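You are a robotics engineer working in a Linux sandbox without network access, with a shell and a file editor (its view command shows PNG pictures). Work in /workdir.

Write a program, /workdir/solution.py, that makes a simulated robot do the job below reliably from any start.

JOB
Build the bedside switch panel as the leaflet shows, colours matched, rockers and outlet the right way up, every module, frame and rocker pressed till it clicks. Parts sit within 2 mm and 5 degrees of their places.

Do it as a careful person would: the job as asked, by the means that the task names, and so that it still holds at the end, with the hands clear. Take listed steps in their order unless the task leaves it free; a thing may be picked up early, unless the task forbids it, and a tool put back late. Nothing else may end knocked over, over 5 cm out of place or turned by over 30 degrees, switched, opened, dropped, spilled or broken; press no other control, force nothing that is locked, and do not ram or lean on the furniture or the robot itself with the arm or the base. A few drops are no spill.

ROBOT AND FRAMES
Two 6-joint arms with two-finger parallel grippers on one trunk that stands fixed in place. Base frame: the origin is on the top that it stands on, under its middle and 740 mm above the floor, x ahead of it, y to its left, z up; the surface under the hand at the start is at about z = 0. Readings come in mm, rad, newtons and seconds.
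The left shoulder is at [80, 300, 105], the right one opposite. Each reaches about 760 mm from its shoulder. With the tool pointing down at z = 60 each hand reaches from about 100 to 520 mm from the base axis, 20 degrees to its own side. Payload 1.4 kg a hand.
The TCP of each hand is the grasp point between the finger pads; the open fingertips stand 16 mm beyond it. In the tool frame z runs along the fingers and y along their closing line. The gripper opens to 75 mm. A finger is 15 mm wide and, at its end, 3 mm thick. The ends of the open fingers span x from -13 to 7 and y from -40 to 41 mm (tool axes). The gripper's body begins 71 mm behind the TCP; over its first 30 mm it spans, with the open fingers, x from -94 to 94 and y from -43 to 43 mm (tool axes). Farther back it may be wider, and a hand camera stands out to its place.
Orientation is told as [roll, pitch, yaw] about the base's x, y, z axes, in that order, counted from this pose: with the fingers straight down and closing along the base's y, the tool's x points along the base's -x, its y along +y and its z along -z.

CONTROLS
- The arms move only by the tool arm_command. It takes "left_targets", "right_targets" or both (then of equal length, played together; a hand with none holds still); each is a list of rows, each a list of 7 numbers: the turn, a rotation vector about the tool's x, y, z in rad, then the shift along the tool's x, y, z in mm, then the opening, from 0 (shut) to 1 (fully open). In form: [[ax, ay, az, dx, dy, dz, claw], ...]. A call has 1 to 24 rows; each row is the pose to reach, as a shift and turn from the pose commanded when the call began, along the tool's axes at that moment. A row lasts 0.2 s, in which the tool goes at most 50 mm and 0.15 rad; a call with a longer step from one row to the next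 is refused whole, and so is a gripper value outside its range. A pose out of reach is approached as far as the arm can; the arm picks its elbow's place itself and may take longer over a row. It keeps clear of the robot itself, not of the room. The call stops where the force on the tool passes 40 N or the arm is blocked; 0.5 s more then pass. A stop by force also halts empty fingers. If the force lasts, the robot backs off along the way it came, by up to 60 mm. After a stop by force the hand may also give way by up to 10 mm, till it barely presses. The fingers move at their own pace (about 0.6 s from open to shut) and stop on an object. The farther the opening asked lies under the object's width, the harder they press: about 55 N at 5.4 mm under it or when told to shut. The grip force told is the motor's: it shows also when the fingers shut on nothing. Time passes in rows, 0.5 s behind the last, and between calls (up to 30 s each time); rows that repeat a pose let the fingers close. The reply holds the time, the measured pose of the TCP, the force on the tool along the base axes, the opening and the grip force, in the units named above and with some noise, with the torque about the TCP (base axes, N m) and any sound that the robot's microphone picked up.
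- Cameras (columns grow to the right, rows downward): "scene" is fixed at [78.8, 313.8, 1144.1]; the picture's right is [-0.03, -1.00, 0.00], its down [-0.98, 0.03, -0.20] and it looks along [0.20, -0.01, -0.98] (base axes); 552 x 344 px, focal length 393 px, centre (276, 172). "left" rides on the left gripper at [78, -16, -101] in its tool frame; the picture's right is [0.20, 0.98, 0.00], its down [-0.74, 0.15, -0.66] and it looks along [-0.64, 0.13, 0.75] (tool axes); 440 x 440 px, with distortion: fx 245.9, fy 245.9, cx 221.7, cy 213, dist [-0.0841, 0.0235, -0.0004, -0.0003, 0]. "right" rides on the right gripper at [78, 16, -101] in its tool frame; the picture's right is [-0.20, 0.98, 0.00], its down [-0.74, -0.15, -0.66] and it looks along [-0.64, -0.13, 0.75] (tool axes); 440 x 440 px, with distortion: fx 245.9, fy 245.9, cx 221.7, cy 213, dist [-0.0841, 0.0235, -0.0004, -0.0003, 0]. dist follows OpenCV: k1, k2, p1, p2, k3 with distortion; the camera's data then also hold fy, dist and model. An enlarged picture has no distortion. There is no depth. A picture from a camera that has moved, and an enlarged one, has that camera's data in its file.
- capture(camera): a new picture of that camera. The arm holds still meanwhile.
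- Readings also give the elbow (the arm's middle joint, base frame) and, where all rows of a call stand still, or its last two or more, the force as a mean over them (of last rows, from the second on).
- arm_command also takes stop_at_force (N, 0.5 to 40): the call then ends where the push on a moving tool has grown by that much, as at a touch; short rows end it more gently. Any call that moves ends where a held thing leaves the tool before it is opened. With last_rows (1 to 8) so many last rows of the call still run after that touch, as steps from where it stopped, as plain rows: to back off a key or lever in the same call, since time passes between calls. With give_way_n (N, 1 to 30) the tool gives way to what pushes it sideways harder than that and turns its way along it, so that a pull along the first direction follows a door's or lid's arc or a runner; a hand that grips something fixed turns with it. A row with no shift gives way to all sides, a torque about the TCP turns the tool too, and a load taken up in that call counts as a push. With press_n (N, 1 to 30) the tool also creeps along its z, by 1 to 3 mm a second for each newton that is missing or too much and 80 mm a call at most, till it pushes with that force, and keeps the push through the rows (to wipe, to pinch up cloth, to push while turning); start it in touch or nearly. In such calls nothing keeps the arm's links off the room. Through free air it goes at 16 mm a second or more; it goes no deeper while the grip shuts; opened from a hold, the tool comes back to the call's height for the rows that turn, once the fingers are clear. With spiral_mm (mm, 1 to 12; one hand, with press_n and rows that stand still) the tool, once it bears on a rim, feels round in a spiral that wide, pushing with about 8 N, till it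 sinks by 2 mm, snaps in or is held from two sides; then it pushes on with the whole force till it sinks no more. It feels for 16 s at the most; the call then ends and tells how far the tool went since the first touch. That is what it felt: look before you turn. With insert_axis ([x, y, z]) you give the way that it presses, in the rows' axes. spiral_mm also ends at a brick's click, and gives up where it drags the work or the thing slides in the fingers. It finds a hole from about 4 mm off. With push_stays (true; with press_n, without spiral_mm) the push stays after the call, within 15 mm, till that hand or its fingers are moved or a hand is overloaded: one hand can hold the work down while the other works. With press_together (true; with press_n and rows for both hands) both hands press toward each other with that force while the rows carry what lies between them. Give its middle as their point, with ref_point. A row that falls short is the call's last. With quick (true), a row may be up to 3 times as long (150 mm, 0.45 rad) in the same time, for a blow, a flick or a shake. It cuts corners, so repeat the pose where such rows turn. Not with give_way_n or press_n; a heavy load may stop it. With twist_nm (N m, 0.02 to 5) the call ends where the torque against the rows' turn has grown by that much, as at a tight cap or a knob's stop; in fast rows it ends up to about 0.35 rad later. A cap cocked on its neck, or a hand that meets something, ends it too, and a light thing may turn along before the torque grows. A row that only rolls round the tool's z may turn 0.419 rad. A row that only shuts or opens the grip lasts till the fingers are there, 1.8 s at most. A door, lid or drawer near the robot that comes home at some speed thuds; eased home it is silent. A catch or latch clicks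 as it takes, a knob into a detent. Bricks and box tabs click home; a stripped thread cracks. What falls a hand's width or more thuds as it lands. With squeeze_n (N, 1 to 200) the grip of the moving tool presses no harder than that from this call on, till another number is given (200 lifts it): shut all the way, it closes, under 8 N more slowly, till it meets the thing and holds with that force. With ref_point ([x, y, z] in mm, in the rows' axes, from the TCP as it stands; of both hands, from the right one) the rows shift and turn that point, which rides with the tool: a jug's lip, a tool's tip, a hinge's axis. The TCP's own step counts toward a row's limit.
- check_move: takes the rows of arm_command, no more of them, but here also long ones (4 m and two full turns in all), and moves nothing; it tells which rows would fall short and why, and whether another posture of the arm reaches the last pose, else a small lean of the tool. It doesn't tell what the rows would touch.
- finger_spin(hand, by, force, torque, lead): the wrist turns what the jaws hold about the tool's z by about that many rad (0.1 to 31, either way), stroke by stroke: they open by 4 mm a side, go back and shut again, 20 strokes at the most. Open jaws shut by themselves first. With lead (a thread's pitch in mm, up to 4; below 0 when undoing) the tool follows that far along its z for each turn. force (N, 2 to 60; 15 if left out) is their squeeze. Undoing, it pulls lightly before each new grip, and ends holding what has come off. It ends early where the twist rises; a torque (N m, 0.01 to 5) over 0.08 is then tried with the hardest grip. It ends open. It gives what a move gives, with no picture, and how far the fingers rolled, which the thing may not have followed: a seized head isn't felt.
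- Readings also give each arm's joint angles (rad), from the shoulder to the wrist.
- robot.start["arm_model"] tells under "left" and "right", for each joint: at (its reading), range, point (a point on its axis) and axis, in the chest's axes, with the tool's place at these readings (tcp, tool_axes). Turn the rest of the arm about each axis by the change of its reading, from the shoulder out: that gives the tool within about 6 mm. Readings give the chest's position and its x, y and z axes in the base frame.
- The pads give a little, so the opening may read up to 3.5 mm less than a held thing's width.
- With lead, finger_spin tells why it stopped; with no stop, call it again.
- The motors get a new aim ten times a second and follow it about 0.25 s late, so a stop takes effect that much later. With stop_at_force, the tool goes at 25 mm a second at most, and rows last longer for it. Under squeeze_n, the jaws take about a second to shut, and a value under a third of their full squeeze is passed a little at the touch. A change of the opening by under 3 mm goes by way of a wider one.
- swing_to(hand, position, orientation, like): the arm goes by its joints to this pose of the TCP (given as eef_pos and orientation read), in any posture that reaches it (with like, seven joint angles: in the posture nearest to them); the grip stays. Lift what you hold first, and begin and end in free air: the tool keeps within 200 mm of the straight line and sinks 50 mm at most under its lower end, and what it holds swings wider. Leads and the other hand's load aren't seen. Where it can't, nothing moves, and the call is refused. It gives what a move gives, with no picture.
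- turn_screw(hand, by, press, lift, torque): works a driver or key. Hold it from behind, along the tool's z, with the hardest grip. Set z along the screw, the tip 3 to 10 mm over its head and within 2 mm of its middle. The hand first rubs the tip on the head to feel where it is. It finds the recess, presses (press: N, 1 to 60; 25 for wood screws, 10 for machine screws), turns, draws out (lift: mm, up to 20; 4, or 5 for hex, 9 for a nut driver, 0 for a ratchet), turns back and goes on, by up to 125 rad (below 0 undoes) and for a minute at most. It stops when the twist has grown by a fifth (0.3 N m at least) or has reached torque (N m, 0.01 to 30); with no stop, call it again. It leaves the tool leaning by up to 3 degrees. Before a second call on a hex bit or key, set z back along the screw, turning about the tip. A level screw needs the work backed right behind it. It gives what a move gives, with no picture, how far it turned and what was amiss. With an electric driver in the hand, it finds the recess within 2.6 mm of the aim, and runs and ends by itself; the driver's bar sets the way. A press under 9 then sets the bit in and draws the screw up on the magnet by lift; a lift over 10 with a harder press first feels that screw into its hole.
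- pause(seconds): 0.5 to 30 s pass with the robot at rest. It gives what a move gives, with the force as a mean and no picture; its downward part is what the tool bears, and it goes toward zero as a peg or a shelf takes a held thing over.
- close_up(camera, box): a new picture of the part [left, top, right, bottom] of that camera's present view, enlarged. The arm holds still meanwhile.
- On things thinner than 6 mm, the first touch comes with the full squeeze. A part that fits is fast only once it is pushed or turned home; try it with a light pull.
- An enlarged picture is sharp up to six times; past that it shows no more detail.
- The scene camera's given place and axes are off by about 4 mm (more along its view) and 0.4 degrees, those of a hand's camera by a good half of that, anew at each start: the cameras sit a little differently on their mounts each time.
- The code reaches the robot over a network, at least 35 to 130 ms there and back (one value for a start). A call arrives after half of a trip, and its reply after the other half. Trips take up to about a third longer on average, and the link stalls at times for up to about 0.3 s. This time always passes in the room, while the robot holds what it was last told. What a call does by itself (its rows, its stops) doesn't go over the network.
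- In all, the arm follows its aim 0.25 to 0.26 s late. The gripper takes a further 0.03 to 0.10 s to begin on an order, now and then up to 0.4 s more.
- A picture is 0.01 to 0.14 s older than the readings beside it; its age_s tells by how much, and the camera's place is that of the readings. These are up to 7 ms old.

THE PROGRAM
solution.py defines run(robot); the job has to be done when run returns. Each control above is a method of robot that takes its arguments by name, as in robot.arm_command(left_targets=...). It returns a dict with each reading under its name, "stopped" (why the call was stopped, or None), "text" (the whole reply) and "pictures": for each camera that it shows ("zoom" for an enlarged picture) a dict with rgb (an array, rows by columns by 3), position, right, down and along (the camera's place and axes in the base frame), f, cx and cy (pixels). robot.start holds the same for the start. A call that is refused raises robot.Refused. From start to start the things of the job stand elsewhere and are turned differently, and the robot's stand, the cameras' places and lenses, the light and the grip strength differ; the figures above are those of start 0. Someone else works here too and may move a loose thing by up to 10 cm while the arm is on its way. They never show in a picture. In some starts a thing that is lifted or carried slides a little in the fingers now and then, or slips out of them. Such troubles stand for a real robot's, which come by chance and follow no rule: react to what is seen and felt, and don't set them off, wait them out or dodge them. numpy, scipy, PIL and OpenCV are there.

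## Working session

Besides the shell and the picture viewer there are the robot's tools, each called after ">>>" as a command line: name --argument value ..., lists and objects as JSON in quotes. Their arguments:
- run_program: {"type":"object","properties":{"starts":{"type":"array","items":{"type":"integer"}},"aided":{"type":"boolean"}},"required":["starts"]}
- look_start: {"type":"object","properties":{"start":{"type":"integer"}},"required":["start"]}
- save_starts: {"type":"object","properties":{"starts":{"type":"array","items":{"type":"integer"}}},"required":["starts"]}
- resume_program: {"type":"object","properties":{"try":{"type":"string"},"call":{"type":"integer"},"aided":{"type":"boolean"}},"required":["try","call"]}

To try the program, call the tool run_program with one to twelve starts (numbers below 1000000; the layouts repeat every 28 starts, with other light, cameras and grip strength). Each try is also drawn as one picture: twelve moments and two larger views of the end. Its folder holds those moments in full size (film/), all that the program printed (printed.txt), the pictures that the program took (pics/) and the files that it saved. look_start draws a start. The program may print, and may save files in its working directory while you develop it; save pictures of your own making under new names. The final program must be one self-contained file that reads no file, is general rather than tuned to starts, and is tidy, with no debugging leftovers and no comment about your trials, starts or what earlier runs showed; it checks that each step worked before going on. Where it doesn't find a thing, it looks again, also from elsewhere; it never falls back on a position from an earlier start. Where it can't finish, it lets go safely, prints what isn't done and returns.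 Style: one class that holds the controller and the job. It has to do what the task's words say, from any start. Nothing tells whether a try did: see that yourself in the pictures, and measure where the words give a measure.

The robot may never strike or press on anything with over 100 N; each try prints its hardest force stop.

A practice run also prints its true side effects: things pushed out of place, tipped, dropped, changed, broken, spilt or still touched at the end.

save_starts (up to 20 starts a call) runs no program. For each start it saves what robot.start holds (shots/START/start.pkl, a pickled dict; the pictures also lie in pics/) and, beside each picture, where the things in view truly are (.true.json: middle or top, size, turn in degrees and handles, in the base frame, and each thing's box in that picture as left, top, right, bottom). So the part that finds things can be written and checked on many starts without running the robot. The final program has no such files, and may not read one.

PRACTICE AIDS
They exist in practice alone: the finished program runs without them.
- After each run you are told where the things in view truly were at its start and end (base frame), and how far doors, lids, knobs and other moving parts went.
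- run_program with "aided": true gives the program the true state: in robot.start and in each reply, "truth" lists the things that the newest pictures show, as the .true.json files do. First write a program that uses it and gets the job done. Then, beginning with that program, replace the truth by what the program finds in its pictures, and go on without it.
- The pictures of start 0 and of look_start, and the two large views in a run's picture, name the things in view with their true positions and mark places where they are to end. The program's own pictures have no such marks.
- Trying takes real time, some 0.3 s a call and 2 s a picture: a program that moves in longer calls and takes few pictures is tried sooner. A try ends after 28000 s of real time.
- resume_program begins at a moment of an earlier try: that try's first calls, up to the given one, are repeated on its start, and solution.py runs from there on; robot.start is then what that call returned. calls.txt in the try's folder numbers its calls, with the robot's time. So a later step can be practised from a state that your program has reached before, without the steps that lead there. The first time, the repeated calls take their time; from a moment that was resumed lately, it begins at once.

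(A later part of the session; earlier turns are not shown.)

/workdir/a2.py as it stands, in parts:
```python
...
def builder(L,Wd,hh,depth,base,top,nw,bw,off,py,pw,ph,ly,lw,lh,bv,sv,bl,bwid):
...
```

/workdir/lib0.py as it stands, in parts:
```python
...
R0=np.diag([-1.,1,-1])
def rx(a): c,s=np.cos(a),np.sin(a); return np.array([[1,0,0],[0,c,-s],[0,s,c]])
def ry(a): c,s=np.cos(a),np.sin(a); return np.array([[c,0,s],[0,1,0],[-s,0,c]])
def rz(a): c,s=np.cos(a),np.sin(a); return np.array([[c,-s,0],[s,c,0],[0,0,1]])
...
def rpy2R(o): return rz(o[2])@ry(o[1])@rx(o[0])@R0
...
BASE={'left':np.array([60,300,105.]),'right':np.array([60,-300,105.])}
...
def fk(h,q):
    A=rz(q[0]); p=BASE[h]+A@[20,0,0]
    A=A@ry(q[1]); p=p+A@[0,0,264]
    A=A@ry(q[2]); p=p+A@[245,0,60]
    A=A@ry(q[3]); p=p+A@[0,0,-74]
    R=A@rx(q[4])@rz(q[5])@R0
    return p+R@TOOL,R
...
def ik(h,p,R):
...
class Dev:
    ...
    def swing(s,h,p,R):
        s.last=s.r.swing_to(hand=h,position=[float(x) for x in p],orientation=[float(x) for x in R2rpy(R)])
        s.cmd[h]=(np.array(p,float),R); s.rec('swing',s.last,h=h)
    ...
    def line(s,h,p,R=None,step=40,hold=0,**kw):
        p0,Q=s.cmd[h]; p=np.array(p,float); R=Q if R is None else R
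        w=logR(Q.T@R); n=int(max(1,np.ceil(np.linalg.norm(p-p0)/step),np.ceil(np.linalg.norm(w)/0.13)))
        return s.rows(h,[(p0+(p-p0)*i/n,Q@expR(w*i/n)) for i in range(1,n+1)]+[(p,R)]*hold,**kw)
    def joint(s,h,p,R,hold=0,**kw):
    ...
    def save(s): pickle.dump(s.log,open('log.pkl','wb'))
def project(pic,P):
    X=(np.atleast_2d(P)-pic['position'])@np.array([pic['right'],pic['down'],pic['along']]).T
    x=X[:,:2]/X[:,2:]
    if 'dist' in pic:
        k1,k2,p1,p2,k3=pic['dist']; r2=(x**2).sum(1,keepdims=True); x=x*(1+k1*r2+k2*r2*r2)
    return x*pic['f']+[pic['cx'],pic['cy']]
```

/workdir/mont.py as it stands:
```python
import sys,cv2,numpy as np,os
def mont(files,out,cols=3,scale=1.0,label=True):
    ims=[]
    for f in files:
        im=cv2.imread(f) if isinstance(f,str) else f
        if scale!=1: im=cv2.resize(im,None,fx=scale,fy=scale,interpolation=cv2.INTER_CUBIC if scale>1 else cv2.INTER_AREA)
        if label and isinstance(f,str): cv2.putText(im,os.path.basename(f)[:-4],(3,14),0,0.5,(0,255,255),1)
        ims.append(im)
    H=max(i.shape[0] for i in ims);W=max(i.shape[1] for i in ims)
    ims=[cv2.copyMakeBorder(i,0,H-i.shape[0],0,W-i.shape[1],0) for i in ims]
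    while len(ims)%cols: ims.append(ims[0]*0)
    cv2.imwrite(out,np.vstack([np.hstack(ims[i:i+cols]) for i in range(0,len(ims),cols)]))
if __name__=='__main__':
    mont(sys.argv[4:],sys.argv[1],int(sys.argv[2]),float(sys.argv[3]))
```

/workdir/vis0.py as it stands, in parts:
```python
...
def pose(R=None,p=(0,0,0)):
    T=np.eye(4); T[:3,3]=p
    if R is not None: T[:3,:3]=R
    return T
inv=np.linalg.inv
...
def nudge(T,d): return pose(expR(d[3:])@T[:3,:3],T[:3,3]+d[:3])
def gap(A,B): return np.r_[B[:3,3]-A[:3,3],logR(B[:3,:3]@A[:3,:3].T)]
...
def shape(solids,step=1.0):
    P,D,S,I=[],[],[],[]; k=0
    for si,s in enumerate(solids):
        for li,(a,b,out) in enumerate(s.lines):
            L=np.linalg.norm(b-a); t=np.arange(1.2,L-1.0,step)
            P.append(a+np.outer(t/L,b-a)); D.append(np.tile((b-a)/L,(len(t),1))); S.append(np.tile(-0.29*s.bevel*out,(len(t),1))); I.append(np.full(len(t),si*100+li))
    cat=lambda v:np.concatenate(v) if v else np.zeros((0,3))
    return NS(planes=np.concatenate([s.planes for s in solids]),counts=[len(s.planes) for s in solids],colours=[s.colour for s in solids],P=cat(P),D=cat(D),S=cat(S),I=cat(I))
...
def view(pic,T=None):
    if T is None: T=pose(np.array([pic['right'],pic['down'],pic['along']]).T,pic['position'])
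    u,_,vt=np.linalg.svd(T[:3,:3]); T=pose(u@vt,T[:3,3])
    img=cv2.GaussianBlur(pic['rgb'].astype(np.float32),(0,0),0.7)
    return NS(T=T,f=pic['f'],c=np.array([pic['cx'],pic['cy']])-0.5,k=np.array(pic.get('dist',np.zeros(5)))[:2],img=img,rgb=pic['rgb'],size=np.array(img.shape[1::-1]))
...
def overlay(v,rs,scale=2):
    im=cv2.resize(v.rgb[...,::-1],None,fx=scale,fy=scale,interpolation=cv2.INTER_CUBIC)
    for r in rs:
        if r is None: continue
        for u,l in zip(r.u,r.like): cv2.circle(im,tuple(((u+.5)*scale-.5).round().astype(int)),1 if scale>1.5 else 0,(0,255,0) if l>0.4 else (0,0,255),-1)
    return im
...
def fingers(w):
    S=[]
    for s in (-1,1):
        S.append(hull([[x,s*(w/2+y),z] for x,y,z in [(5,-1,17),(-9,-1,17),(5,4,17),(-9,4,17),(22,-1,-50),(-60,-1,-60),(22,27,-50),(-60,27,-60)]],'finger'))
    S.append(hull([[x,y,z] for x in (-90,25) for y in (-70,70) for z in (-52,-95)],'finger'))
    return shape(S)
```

```bash
cd /workdir; cat > a3.py <<'E'
from vis0 import *
from scipy.optimize import least_squares
par,obs=pickle.load(open('boxfit.pkl','rb'))
def axes(h,q):
    A=rz(q[0]); o=[BASE[h]]; ax=[np.array([0,0,1.])]
    p=BASE[h]+A@[20,0,0]; o.append(p); ax.append(A[:,1])
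    A=A@ry(q[1]); p=p+A@[0,0,264]; o.append(p); ax.append(A[:,1])
    A=A@ry(q[2]); p=p+A@[245,0,60]; o.append(p); ax.append(A[:,1])
    A=A@ry(q[3]); p=p+A@[0,0,-74]; o.append(p); ax.append(A[:,0])
    A=A@rx(q[4]); o.append(p); ax.append(A[:,2])
    return np.array(o),np.array(ax),A
def torque(h,q):
    o,ax,A=axes(h,q)
    ms=[(1.2,(o[1]+o[2])/2,2),(1.0,(o[2]+o[3])/2,3),(0.45,(o[3]+o[4])/2,4),(0.4,o[4],5),(0.8,o[4]-A[:,2]*70,6)]
    return np.array([sum(np.cross(c-o[i],[0,0,-9.81e-3*m])@ax[i] for m,c,k in ms if k>i) for i in range(6)])
D=[]
for l,T in obs[:44]:
    h=l['cam']; v=view(l['pic']); Tt=pose(rpy2R(l['r'][h+'_orientation']),l['r'][h+'_eef_pos'])
    q=ik(h,Tt[:3,3],Tt[:3,:3]); qc=ik(h,*l['cmd'][h])
    D.append(NS(h=h,q=q,qc=qc,tau=torque(h,q),mount=inv(Tt)@v.T,cam=inv(T)@v.T))
for i,d in enumerate(D): d.dir=np.sign(d.q-D[i-1].q)
for mode in ('off','off+comp','off+back','off+comp+back','off+comp+back+gsign'):
  print(mode)
  for h in ('left','right'):
    Dh=[d for d in D if d.h==h]
    def res(x,show=False):
        B=pose(rz(np.radians(-88)+x[24]),[306+x[25],-7+x[26],x[27]]); out=[]
        for d in Dh:
            q=d.q+x[:6]+('comp' in mode)*x[6:12]*d.tau+('back' in mode)*x[12:18]*d.dir+('gsign' in mode)*x[29:35]*np.tanh(d.tau/0.1)
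            p,R=fk(h,q); Tt=pose(R,p); C=d.cam.copy(); C[:3,3]*=1+x[28]
            out.append(gap(Tt,B@C@inv(nudge(d.mount,x[18:24]))))
        out=np.array(out)
        if show: return out
        return np.r_[(out/[.5,.5,.5,.003,.003,.003]).ravel(),x/np.r_[[.05]*6,[.03]*6,[.01]*6,2,2,2,.004,.004,.004,.006,.4,.4,1,.01,[.01]*6]]
    s=least_squares(res,np.zeros(35),loss='soft_l1'); x=s.x
    print(h,'rms',res(x,True).std(0)*[1,1,1,57.3,57.3,57.3]); print('  off',x[:6]*57.3,'comp',x[6:12]*57.3,'back',x[12:18]*57.3,'\n  mount',x[18:21],x[21:24]*57.3,'box',x[24:29],'gs',x[29:]*57.3)
print(np.array([d.tau for d in D]).std(0),np.array([d.tau for d in D]).mean(0))
print(np.array([(d.q-d.qc)*d.dir for d in D]).mean(0)*57.3,np.array([(d.q-d.qc)*d.dir for d in D]).std(0)*57.3)
E
export OMP_NUM_THREADS=1; time python3 a3.py
```

```text
off
left rms [0.79  0.833 1.639 0.495 0.437 0.185]
  off [-1.23   0.425 -0.094 -0.344  2.763 -3.151] comp [ 0.  0. -0. -0. -0.  0.] back [ 0. -0. -0. -0.  0.  0.] 
  mount [ 0.183 -2.28  -1.831] [-0.083  0.57   0.047] box [-0.015 -0.037  0.171  0.775  0.005] gs [0. 0. 0. 0. 0. 0.]
right rms [0.692 0.599 1.053 0.361 0.247 0.193]
  off [ 1.103  0.618  0.552 -0.999 -2.114 -0.168] comp [ 0.  0. -0. -0. -0.  0.] back [ 0. -0. -0. -0. -0.  0.] 
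  mount [ 0.162  1.594 -0.22 ] [-0.118 -0.219 -0.031] box [0.013 0.507 0.366 0.441 0.002] gs [0. 0. 0. 0. 0. 0.]
off+comp
left rms [0.877 0.647 1.633 0.36  0.427 0.183]
  off [-1.221 -0.265 -3.416 -0.056  2.733 -3.09 ] comp [0.    0.076 0.547 0.484 1.579 0.   ] back [-0. -0. -0. -0. -0. -0.] 
  mount [ 0.531 -2.447  1.034] [-0.17   0.456  0.05 ] box [-0.014 -0.169  0.46  -0.287  0.006] gs [0. 0. 0. 0. 0. 0.]
right rms [0.696 0.468 0.745 0.238 0.25  0.203]
  off [ 1.115 -0.726 -1.905 -0.952 -2.133 -0.219] comp [-0.     0.144  0.458  0.098 -0.682  0.   ] back [-0. -0.  0.  0.  0.  0.] 
  mount [0.064 1.656 0.409] [-0.005 -0.091 -0.034] box [ 0.012  0.036 -0.058  0.82   0.002] gs [0. 0. 0. 0. 0. 0.]
off+back
left rms [0.624 0.756 1.602 0.477 0.436 0.179]
  off [-1.267  0.355  0.037 -0.415  2.801 -2.928] comp [ 0.  0. -0.  0.  0. -0.] back [-0.097  0.106  0.086  0.007 -0.013 -0.005] 
  mount [ 0.034 -2.55  -2.043] [-0.104  0.58   0.051] box [-0.012 -0.024  0.144  0.655  0.005] gs [0. 0. 0. 0. 0. 0.]
right rms [0.548 0.468 0.96  0.356 0.235 0.169]
  off [ 1.089  0.781  0.478 -1.15  -2.072 -0.16 ] comp [ 0.  0.  0.  0. -0. -0.] back [-0.09  -0.008  0.032  0.036  0.086 -0.065] 
  mount [ 0.483  1.355 -1.201] [-0.082 -0.185 -0.028] box [0.013 1.039 0.651 0.654 0.002] gs [0. 0. 0. 0. 0. 0.]
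off+comp+back
left rms [0.681 0.619 1.588 0.366 0.438 0.173]
  off [-1.25  -0.222 -3.325 -0.095  2.739 -2.973] comp [-0.     0.069  0.546  0.367  1.733  0.   ] back [-0.081  0.046  0.048  0.013  0.036 -0.014] 
  mount [ 0.326 -2.623  0.859] [-0.169  0.445  0.053] box [-0.012 -0.106  0.292 -0.34   0.006] gs [0. 0. 0. 0. 0. 0.]
right rms [0.53  0.442 0.725 0.249 0.232 0.18 ]
  off [ 1.134 -0.655 -0.869 -1.186 -2.126 -0.291] comp [-0.     0.142  0.298  0.152 -0.09   0.   ] back [-0.071 -0.062 -0.001  0.033  0.077 -0.066] 
  mount [ 0.269  1.579 -0.502] [ 0.001 -0.097 -0.032] box [ 0.011  0.058 -0.03   0.723  0.002] gs [0. 0. 0. 0. 0. 0.]
off+comp+back+gsign
left rms [0.701 0.579 1.604 0.36  0.425 0.176]
  off [-1.252 -0.274 -3.317 -0.102  2.752 -2.963] comp [ 0.     0.073  0.562  0.259  0.09  -0.   ] back [-0.086  0.046  0.045  0.011  0.047 -0.014] 
  mount [ 0.344 -2.649  1.05 ] [-0.188  0.49   0.053] box [-0.012 -0.131  0.346 -0.442  0.006] gs [-0.    -0.011 -0.088  0.049  0.302  0.   ]
right rms [0.51  0.436 0.716 0.245 0.237 0.181]
  off [ 1.125 -0.599 -0.812 -1.316 -2.121 -0.283] comp [ 0.     0.14   0.307 -0.136 -0.465 -0.   ] back [-0.076 -0.063  0.     0.039  0.075 -0.066] 
  mount [ 0.292  1.622 -0.58 ] [ 0.009 -0.087 -0.033] box [ 0.011  0.072 -0.015  0.461  0.001] gs [ 0.    -0.023 -0.031  0.143  0.044  0.   ]
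[0.    1.798 0.189 0.191 0.097 0.   ] [ 0.     7.064  5.556  0.285 -0.001 -0.   ]
[-0.111 -0.18  -0.123 -0.119 -0.156 -0.151] [0.116 0.159 0.195 0.17  0.139 0.175]
real	0m49.354s
user	0m49.030s
sys	0m0.164s
```

```bash
cd /workdir; cat > a4.py <<'E'
from a2 import *
par,obs=pickle.load(open('boxfit.pkl','rb')); m=shape(builder(**par))
L=pickle.load(open('runs/006_start27/log.pkl','rb'))
pics=[l for l in L if l['kind']=='pic'][:63]
B=pose(rz(np.radians(-88)),[306,-7,0]); prev=None
for i,l in enumerate(pics):
    h=l['cam']; v=view(l['pic']); Tt=pose(rpy2R(l['r'][h+'_orientation']),l['r'][h+'_eef_pos'])
    oth=[(fingers(75),Tt)]
    if prev is None:
        c=Tt[:3,3]+[0,0,50]; r=B[:3,3]-c; K=np.eye(6); K[:3,3:]=-np.array([[0,-r[2],r[1]],[r[2],0,-r[0]],[-r[1],r[0],0]])
        C=nudge(Tt,np.array([1,-1,0,.035,-.025,-.055]))
        r=fit(v,m,Tt@inv(C)@B,K@np.diag([4,4,4,.02,.02,.02])**2@K.T,oth,rounds=4)
    else: r=fit(v,m,prev,np.diag([1.5,1.5,1.5,.006,.006,.006])**2,oth,rounds=2)
    prev=r.T
    if i==0: T0=r.T; cv2.imwrite('v/a.png',overlay(v,[r],2))
    true=T0@inv(r.T)@Tt
    q=ik(h,Tt[:3,3],Tt[:3,:3]); qc=ik(h,*l['cmd'][h])
    print(i,'%.2f'%r.score,'cmd',(l['cmd'][h][0]-[306,36,100]).round(1),'read',(Tt[:3,3]-[306,36,100]).round(1),'true-read',(gap(Tt,true)*[1,1,1,57.3,57.3,57.3]).round(2),'dq',((q-qc)*1000).round(1))
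E
export OMP_NUM_THREADS=1; time python3 a4.py
```

```text
0 0.57 cmd [0. 0. 0.] read [ 0.2 -0.4  2.5] true-read [ 0. -0.  0.  0.  0. -0.] dq [ 1.6 -3.9 -5.4  3.2 -3.6  2.2]
1 0.57 cmd [0.8 0.  0. ] read [0.5 0.1 1.9] true-read [-0.37 -0.31 -0.05 -0.01 -0.06 -0.04] dq [ 1.2 -4.6 -1.5  2.2 -3.1  2.6]
2 0.57 cmd [1.6 0.  0. ] read [0.8 0.1 1.8] true-read [-0.43 -0.38  0.25  0.01 -0.06 -0.07] dq [-0.3 -7.   2.5 -0.6 -1.5  6.1]
3 0.57 cmd [2.4 0.  0. ] read [1.8 0.1 1.6] true-read [-0.87 -0.66  0.15  0.01 -0.09 -0.14] dq [ 0.1 -3.9 -1.1  2.6 -1.9  3.7]
4 0.57 cmd [3.2 0.  0. ] read [1.8 0.  1.6] true-read [-0.93 -0.61  0.08 -0.01 -0.1  -0.14] dq [-1.1 -7.3  3.6 -0.3 -3.1  4.9]
5 0.57 cmd [4. 0. 0.] read [ 3.  -0.1  0.8] true-read [-0.8  -0.62  0.3   0.03 -0.08 -0.16] dq [-1.  -4.3  2.7 -0.8 -1.9  4.8]
6 0.58 cmd [3.2 0.  0. ] read [ 2.9 -0.2  0.9] true-read [-0.79 -0.49  0.15  0.05 -0.06 -0.14] dq [ 0.7 -3.7  1.1 -1.3 -3.1  3.1]
7 0.57 cmd [2.4 0.  0. ] read [ 2.3 -0.1  0.5] true-read [-0.46 -0.27  0.07  0.04 -0.07 -0.1 ] dq [ 1.5 -1.6 -0.3  0.  -4.1  0.3]
8 0.56 cmd [1.6 0.  0. ] read [ 1.8 -0.2  0.1] true-read [-0.19 -0.02 -0.08  0.03 -0.05 -0.03] dq [ 1.4  1.1 -2.4  1.  -2.8  0.4]
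9 0.57 cmd [0.8 0.  0. ] read [ 1.1 -0.1 -0.4] true-read [ 0.13  0.31  0.06  0.06 -0.03  0.02] dq [ 1.6  3.3 -3.3  1.9 -2.3  0.2]
10 0.57 cmd [0. 0. 0.] read [ 0.6  0.4 -0.5] true-read [ 0.14  0.4  -0.09  0.   -0.04  0.03] dq [ 3.1  5.3 -5.5  4.9 -2.7 -1.3]
11 0.58 cmd [-0.8  0.   0. ] read [-0.1  0.  -0.8] true-read [ 0.12  0.49 -0.25 -0.02 -0.07  0.04] dq [ 2.7  6.9 -6.7  4.5 -2.7 -0.9]
12 0.57 cmd [-1.6  0.   0. ] read [-0.8  0.9 -1.1] true-read [ 0.22  0.58 -0.12 -0.08 -0.08 -0.  ] dq [ 4.3  4.1 -1.4  1.9 -2.7 -2.5]
13 0.57 cmd [-2.4  0.   0. ] read [-2.3  0.2 -1.4] true-read [ 0.2   0.09  0.04 -0.09 -0.1   0.03] dq [ 1.8  4.6 -0.9  1.  -2.7 -0. ]
14 0.56 cmd [-3.2  0.   0. ] read [-2.7  0.8 -0.7] true-read [ 0.17  0.22  0.11 -0.07 -0.13  0.02] dq [ 3.6  3.6 -2.2  3.3 -2.7 -1.8]
15 0.56 cmd [-4.  0.  0.] read [-3.3  1.  -0.7] true-read [ 0.21  0.28  0.08 -0.1  -0.11  0.02] dq [ 4.8  1.9  0.   1.2 -3.9 -3. ]
16 0.56 cmd [-3.2  0.   0. ] read [-3.3  1.  -0.8] true-read [ 0.22  0.2   0.19 -0.08 -0.11  0.03] dq [ 2.7  1.4  1.5  1.8 -2.7 -0.9]
17 0.56 cmd [-2.4  0.   0. ] read [-3.   1.1 -0.7] true-read [ 0.05 -0.    0.23 -0.1  -0.12 -0.01] dq [ 1.7 -3.1  7.4 -2.4 -2.4  0.1]
18 0.57 cmd [-1.6  0.   0. ] read [-2.8  0.8 -0.4] true-read [-0.11 -0.41  0.22 -0.08 -0.17 -0.03] dq [ 0.  -3.7  7.1 -1.5 -2.4  1.8]
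19 0.56 cmd [-0.8  0.   0. ] read [-1.2  0.1 -0.1] true-read [-0.57 -0.54  0.25 -0.02 -0.13 -0.08] dq [ 0.7 -4.2  5.9 -4.8 -2.5  3.1]
20 0.56 cmd [0. 0. 0.] read [-1.2  0.1 -0.1] true-read [-0.55 -0.58  0.21 -0.02 -0.12 -0.08] dq [-0.8 -6.3  9.  -5.9 -2.5  4.6]
21 0.56 cmd [0. 0. 0.] read [-1.1  0.1  0. ] true-read [-0.55 -0.59  0.23 -0.02 -0.13 -0.08] dq [-0.6 -6.   8.3 -5.3 -2.5  4.4]
22 0.56 cmd [0.  0.8 0. ] read [-0.7  0.4  0. ] true-read [-0.82 -0.84  0.16 -0.02 -0.12 -0.14] dq [-0.6 -3.3  4.2 -4.  -2.5  4.4]
23 0.57 cmd [0.  1.6 0. ] read [-0.7  0.4  0. ] true-read [-0.9  -0.79  0.16 -0.01 -0.11 -0.14] dq [-1.9 -0.6  0.3 -2.7 -2.5  5.7]
24 0.57 cmd [0.  2.4 0. ] read [-0.7  1.7 -0.3] true-read [-1.   -0.84 -0.11 -0.04 -0.09 -0.14] dq [-1.   0.6 -0.  -0.9 -2.8  4.8]
25 0.57 cmd [0.  3.2 0. ] read [-0.7  1.7 -0.3] true-read [-0.97 -0.82 -0.09 -0.06 -0.09 -0.14] dq [-2.3  3.2 -3.9  0.4 -2.8  6.1]
26 0.58 cmd [0. 4. 0.] read [-0.7  3.8 -1.7] true-read [-1.28 -0.83  0.   -0.11 -0.1  -0.17] dq [-0.1  1.8  4.1 -3.4 -3.1  3.8]
27 0.58 cmd [0.  3.2 0. ] read [-0.7  3.7 -1.7] true-read [-1.12 -0.7   0.01 -0.15 -0.1  -0.17] dq [ 1.1 -0.5  7.5 -4.5 -3.1  2.7]
28 0.56 cmd [0.  2.4 0. ] read [-0.5  2.8 -0.4] true-read [-0.67 -0.57 -0.06 -0.16 -0.08 -0.13] dq [ 1.2 -2.5  5.  -2.8 -2.8  2.6]
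29 0.57 cmd [0.  1.6 0. ] read [-0.4  2.4 -0.2] true-read [-0.57 -0.34 -0.03 -0.17 -0.1  -0.1 ] dq [ 1.8 -3.8  6.1 -2.6 -2.8 -0. ]
30 0.58 cmd [0.  0.8 0. ] read [-0.2  1.2  0.7] true-read [-0.21  0.25  0.25 -0.12 -0.1  -0.03] dq [ 1.7 -5.6  4.7 -3.  -3.1  0.1]
31 0.56 cmd [0. 0. 0.] read [0.6 0.3 0.4] true-read [-0.12 -0.14  0.17 -0.06 -0.11 -0.  ] dq [ 2.5 -4.5  4.2 -4.9 -1.6 -0.7]
32 0.56 cmd [ 0.  -0.8  0. ] read [ 0.4 -0.3  1.1] true-read [ 0.17  0.36  0.07 -0.03 -0.1   0.04] dq [ 2.9 -7.3  5.2 -4.7 -2.8 -1.1]
33 0.57 cmd [ 0.  -1.6  0. ] read [ 0.3 -0.8  0.5] true-read [ 0.5   0.37  0.12 -0.03 -0.12  0.07] dq [ 3.3 -5.7  5.6 -3.8 -3.1 -1.5]
34 0.57 cmd [ 0.  -2.4  0. ] read [ 0.3 -0.9  0.2] true-read [ 0.46  0.31  0.12 -0.02 -0.14  0.08] dq [ 4.4 -8.1 10.3 -6.2 -3.1 -2.6]
35 0.56 cmd [ 0.  -3.2  0. ] read [ 0.3 -2.5  0.4] true-read [ 0.41  0.3   0.02  0.   -0.12  0.08] dq [ 3.1 -5.4  5.6 -4.1 -3.1 -1.3]
36 0.57 cmd [ 0. -4.  0.] read [ 0.7 -3.8  0.9] true-read [ 0.61  0.39  0.27  0.04 -0.12  0.09] dq [ 3.  -5.5  3.5 -4.7 -2.8 -1.2]
37 0.57 cmd [ 0.  -3.2  0. ] read [ 0.6 -3.3  0.5] true-read [ 0.37  0.22  0.24  0.07 -0.11  0.05] dq [ 2.5 -1.9 -0.  -2.  -3.1 -0.7]
38 0.58 cmd [ 0.  -2.4  0. ] read [ 0.6 -3.3  0.5] true-read [ 0.37  0.19  0.22  0.1  -0.11  0.05] dq [ 1.2  0.8 -4.1 -0.7 -3.1  0.6]
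39 0.57 cmd [ 0.  -1.6  0. ] read [ 0.2 -2.1 -0.9] true-read [-0.33 -0.29  0.19  0.09 -0.09 -0.03] dq [ 0.9  4.6 -3.2  0.5 -2.4  2.9]
40 0.55 cmd [ 0.  -0.8  0. ] read [ 0.  -1.3 -1. ] true-read [-0.37 -0.53  0.01  0.05 -0.08 -0.07] dq [ 0.5  4.  -2.  -0.1 -2.4  3.3]
41 0.57 cmd [0. 0. 0.] read [-0.6 -0.2 -1.5] true-read [-0.75 -0.54 -0.18  0.   -0.09 -0.1 ] dq [-0.   4.3 -0.1  0.5 -2.7  3.8]
42 0.57 cmd [0. 0. 0.] read [-0.6 -0.2 -1.5] true-read [-0.76 -0.53 -0.23 -0.06 -0.1  -0.12] dq [-0.   4.3 -0.1  0.5 -2.7  3.8]
43 0.57 cmd [0.  0.  0.8] read [-0.7 -0.2 -1.3] true-read [-0.62 -0.59 -0.19 -0.06 -0.1  -0.1 ] dq [-0.2  4.   2.7 -2.1 -2.7  4. ]
44 0.57 cmd [0.  0.  1.6] read [-0.3 -0.2 -0.8] true-read [-0.62 -0.8  -0.03 -0.04 -0.1  -0.1 ] dq [ 0.5  5.1  2.4 -2.7 -2.7  3.2]
45 0.57 cmd [0.  0.  2.4] read [-0.2 -0.2 -0.3] true-read [-0.69 -0.79 -0.06 -0.03 -0.11 -0.11] dq [ 0.7  5.3  3.2 -3.8 -2.7  3. ]
46 0.57 cmd [0.  0.  3.2] read [-0.4  0.1  0.3] true-read [-0.59 -0.54 -0.28 -0.04 -0.11 -0.12] dq [ 0.8  3.7  6.3 -5.4 -2.7  3. ]
47 0.57 cmd [0. 0. 4.] read [-0.2 -0.4  2.4] true-read [-0.5  -0.68  0.   -0.01 -0.1  -0.08] dq [ 0.8  1.4  3.8 -5.  -3.6  3. ]
48 0.57 cmd [0.  0.  3.2] read [-0.2 -0.3  2.3] true-read [-0.53 -0.7   0.05 -0.01 -0.08 -0.08] dq [ 0.5  2.8 -0.6 -0.4 -2.4  3.3]
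49 0.57 cmd [0.  0.  2.4] read [-0.4 -0.2  1.6] true-read [-0.6  -0.61  0.12 -0.01 -0.08 -0.1 ] dq [ 0.2  1.9  0.3 -0.4 -2.4  3.6]
50 0.56 cmd [0.  0.  1.6] read [-0.2  0.2  0.7] true-read [-0.73 -0.48  0.21  0.01 -0.09 -0.11] dq [ 1.2  1.1  1.9 -1.2 -2.3  2.6]
51 0.57 cmd [0.  0.  0.8] read [-0.5 -0.3 -0.2] true-read [-0.34 -0.44 -0.08 -0.02 -0.09 -0.1 ] dq [-0.1  2.   1.  -1.1 -2.4  3.9]
52 0.57 cmd [0. 0. 0.] read [-0.5 -0.3 -0.2] true-read [-0.31 -0.53 -0.1  -0.03 -0.08 -0.1 ] dq [-0.1  2.  -2.2  2.  -2.4  3.9]
53 0.57 cmd [ 0.   0.  -0.8] read [-0.5 -0.3 -1.3] true-read [-0.65 -0.25 -0.02 -0.02 -0.09 -0.07] dq [-0.1  2.  -1.   0.9 -2.4  3.9]
54 0.56 cmd [ 0.   0.  -1.6] read [-0.7 -0.2 -2.4] true-read [-0.5  -0.34 -0.13 -0.07 -0.09 -0.09] dq [-0.2  4.  -2.5  3.1 -2.7  4. ]
55 0.56 cmd [ 0.   0.  -2.4] read [-0.2 -0.4 -2.9] true-read [-0.73 -0.56 -0.02 -0.1  -0.1  -0.11] dq [ 0.3  3.2 -2.7  1.4 -2.4  3.5]
56 0.56 cmd [ 0.   0.  -3.2] read [-0.3 -0.3 -3.6] true-read [-0.78 -0.26 -0.01 -0.15 -0.09 -0.11] dq [ 0.3  2.6 -2.2  1.5 -2.4  3.5]
57 0.56 cmd [ 0.  0. -4.] read [-0.3 -0.3 -3.6] true-read [-0.78 -0.21  0.   -0.18 -0.09 -0.12] dq [ 0.3  2.5 -5.3  4.7 -2.4  3.5]
58 0.56 cmd [ 0.   0.  -3.2] read [-0.3 -0.3 -3.6] true-read [-0.81 -0.21 -0.01 -0.21 -0.1  -0.12] dq [ 0.3  2.6 -2.2  1.5 -2.4  3.5]
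59 0.57 cmd [ 0.   0.  -2.4] read [-0.3 -0.3 -3.6] true-read [-0.8  -0.16  0.02 -0.18 -0.09 -0.11] dq [ 0.3  2.6  0.9 -1.6 -2.4  3.5]
60 0.56 cmd [ 0.   0.  -1.6] read [-0.3  0.  -3.2] true-read [-0.79 -0.44 -0.01 -0.21 -0.12 -0.13] dq [ 0.7  1.6  4.  -3.7 -2.3  3.1]
61 0.56 cmd [ 0.   0.  -0.8] read [-0.5 -0.2 -3.1] true-read [-0.58 -0.28 -0.06 -0.21 -0.14 -0.1 ] dq [ 0.   1.7  6.6 -6.4 -2.4  3.8]
62 0.56 cmd [0. 0. 0.] read [-0.6  0.4 -2.2] true-read [-0.62 -0.6  -0.15 -0.18 -0.13 -0.1 ] dq [ 0.9  2.3  5.7 -3.3 -2.7  2.9]
real	0m8.627s
user	0m7.387s
sys	0m0.818s
```

```bash
cd /workdir
cat > e3.py <<'E'
def run(robot):
    d=Dev(robot)
    T={t['name']:t for t in robot.start['truth']}
    def look(h,c,back,z,pitch,yaw,boxes,claw=1):
        p=np.array([c[0],c[1],z])-rz(yaw)@[back,0,0]
        d.joint(h,p,rz(yaw)@ry(pitch)@R0,hold=3,claw=claw)
        pic=pickle.loads(pickle.dumps(robot.start['pictures'][h])); p,R=d.pose(h); p0=np.array(robot.start[h+'_eef_pos']); Q=R@rpy2R(robot.start[h+'_orientation']).T
        pic['position']=p+Q@(pic['position']-p0)
        for k in ('right','down','along'): pic[k]=Q@pic[k]
        for n,w in boxes:
            P=T[n]['centre'] if isinstance(n,str) else n
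            u=project(pic,np.array(P,float))[0]; u=np.clip(u,w,440-w)
            d.pic(h,[u[0]-w,u[1]-w,u[0]+w,u[1]+w],tag=n)
    h='right'; d.swing(h,[400,-300,125],R0)
    for n,yaws in (('master rocker',(0.2,1.6)),('do-not-disturb rocker',(0.1,1.3)),('desk lamp rocker',(0.9,)),('bed lamp rocker',(0.5,1.5)),('make-up-room rocker',(0.5,))):
        for i,y in enumerate(yaws): look(h,T[n]['centre'],0 if i else -10,45 if i else 60,-0.1*i,y,[(n,80)])
    d.line(h,d.cmd[h][0]+[0,0,50])
    for y in (0,0.8,1.6): look(h,[437,-162],15,65,-0.1,y,[([437,-162,6],130)])
    look(h,[440,-130],0,140,-0.5,0.3,[])
    for c in (1,0.6,0.25,0):
        d.line(h,d.cmd[h][0],hold=5,claw=c); d.pic(h,[100,130,340,370],tag='fingers')
    d.pic(h,[175,140,265,230],tag='fingers')
    look(h,[400,-280],0,130,0,0,[])
    h='left'; d.swing(h,[400,300,125],R0)
    for n,yaws in (('outlet module',(-0.9,-0.1)),('grey switch module',(0.2,-1.2)),('red switch module',(-0.3,-1.3,0.6))):
        for i,y in enumerate(yaws): look(h,T[n]['centre'],25,85,-0.3 if i==1 else -0.1,y,[(n,80)])
    d.save()
E
cat lib0.py e3.py > solution.py
```

```text
(no output)
```

>>> run_program --starts '[27]' --aided true

```text
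start 27: the program ran to its end; ended at 60 s after 50 calls; force stops 0; side effects: none; picture: runs/007_start27/film.png
truly, at the start (base frame, mm): switch box middle [306.0, -7.0, 26.0], turned -88.0 degrees; red switch module middle [222.0, 266.0, 18.0], turned -107.0 degrees; do-not-disturb rocker middle [341.0, -352.0, 5.0], turned 96.0 degrees; green switch module middle [518.0, 337.0, 18.0], turned -68.0 degrees; make-up-room rocker middle [182.0, -310.0, 5.0], turned -98.0 degrees; blue switch module middle [446.0, 266.0, 18.0], turned 137.0 degrees; bed lamp rocker middle [174.0, -236.0, 5.0], turned 120.0 degrees; yellow switch module middle [220.0, 335.0, 18.0], turned -145.0 degrees; desk lamp rocker middle [312.0, -250.0, 5.0], turned -127.0 degrees; grey switch module middle [365.0, 244.0, 18.0], turned 101.0 degrees; master rocker middle [434.0, -263.0, 5.0], turned 11.0 degrees; outlet module middle [400.0, 344.0, 18.0], turned 169.0 degrees; cover frame middle [483.0, 170.0, 6.0], turned 176.0 degrees; cover frame middle [437.0, 68.0, 6.0], turned -90.0 degrees; cover frame middle [479.0, -44.0, 6.0], turned -162.0 degrees; cover frame middle [437.0, -162.0, 6.0], turned -90.0 degrees
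truly, at the end (base frame, mm): switch box middle [306.0, -7.0, 26.0], turned -88.0 degrees; red switch module middle [222.0, 266.0, 18.0], turned -107.0 degrees; do-not-disturb rocker middle [341.0, -352.0, 5.0], turned 96.0 degrees; green switch module middle [518.0, 337.0, 18.0], turned -68.0 degrees; make-up-room rocker middle [182.0, -310.0, 5.0], turned -98.0 degrees; blue switch module middle [446.0, 266.0, 18.0], turned 137.0 degrees; bed lamp rocker middle [174.0, -236.0, 5.0], turned 120.0 degrees; yellow switch module middle [220.0, 335.0, 18.0], turned -145.0 degrees; desk lamp rocker middle [312.0, -250.0, 5.0], turned -127.0 degrees; grey switch module middle [365.0, 244.0, 18.0], turned 101.0 degrees; master rocker middle [434.0, -263.0, 5.0], turned 11.0 degrees; outlet module middle [400.0, 344.0, 18.0], turned 169.0 degrees; cover frame middle [483.0, 170.0, 6.0], turned 176.0 degrees; cover frame middle [437.0, 68.0, 6.0], turned -90.0 degrees; cover frame middle [479.0, -44.0, 6.0], turned -162.0 degrees; cover frame middle [437.0, -162.0, 6.0], turned -90.0 degrees
  ! None ["right hand out of reach, approached as far as the arm can: row 4 (row 4: the arm would meet the robot's body; short by 8.0 mm and 0.017 rad)"]
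  ! None ["right hand out of reach, approached as far as the arm can: row 1 (row 1: the arm would meet the robot's body; short by 4.0 mm and 0.122 rad)"]
  ! None ["right hand out of reach, approached as far as the arm can: row 8 (row 8: the arm would meet the robot's body; short by 4.0 mm and 0.052 rad)"]
  ! None ["left hand out of reach, approached as far as the arm can: row 8 (row 8: the arm would meet the robot's body; short by 4.0 mm and 0.157 rad)"]
```

```bash
cd /workdir; F=$(ls runs/007_start27/pics/*.png | grep -v 000_); python3 mont.py v/a.png 5 0.9 $F
```

```text
(no output)
```

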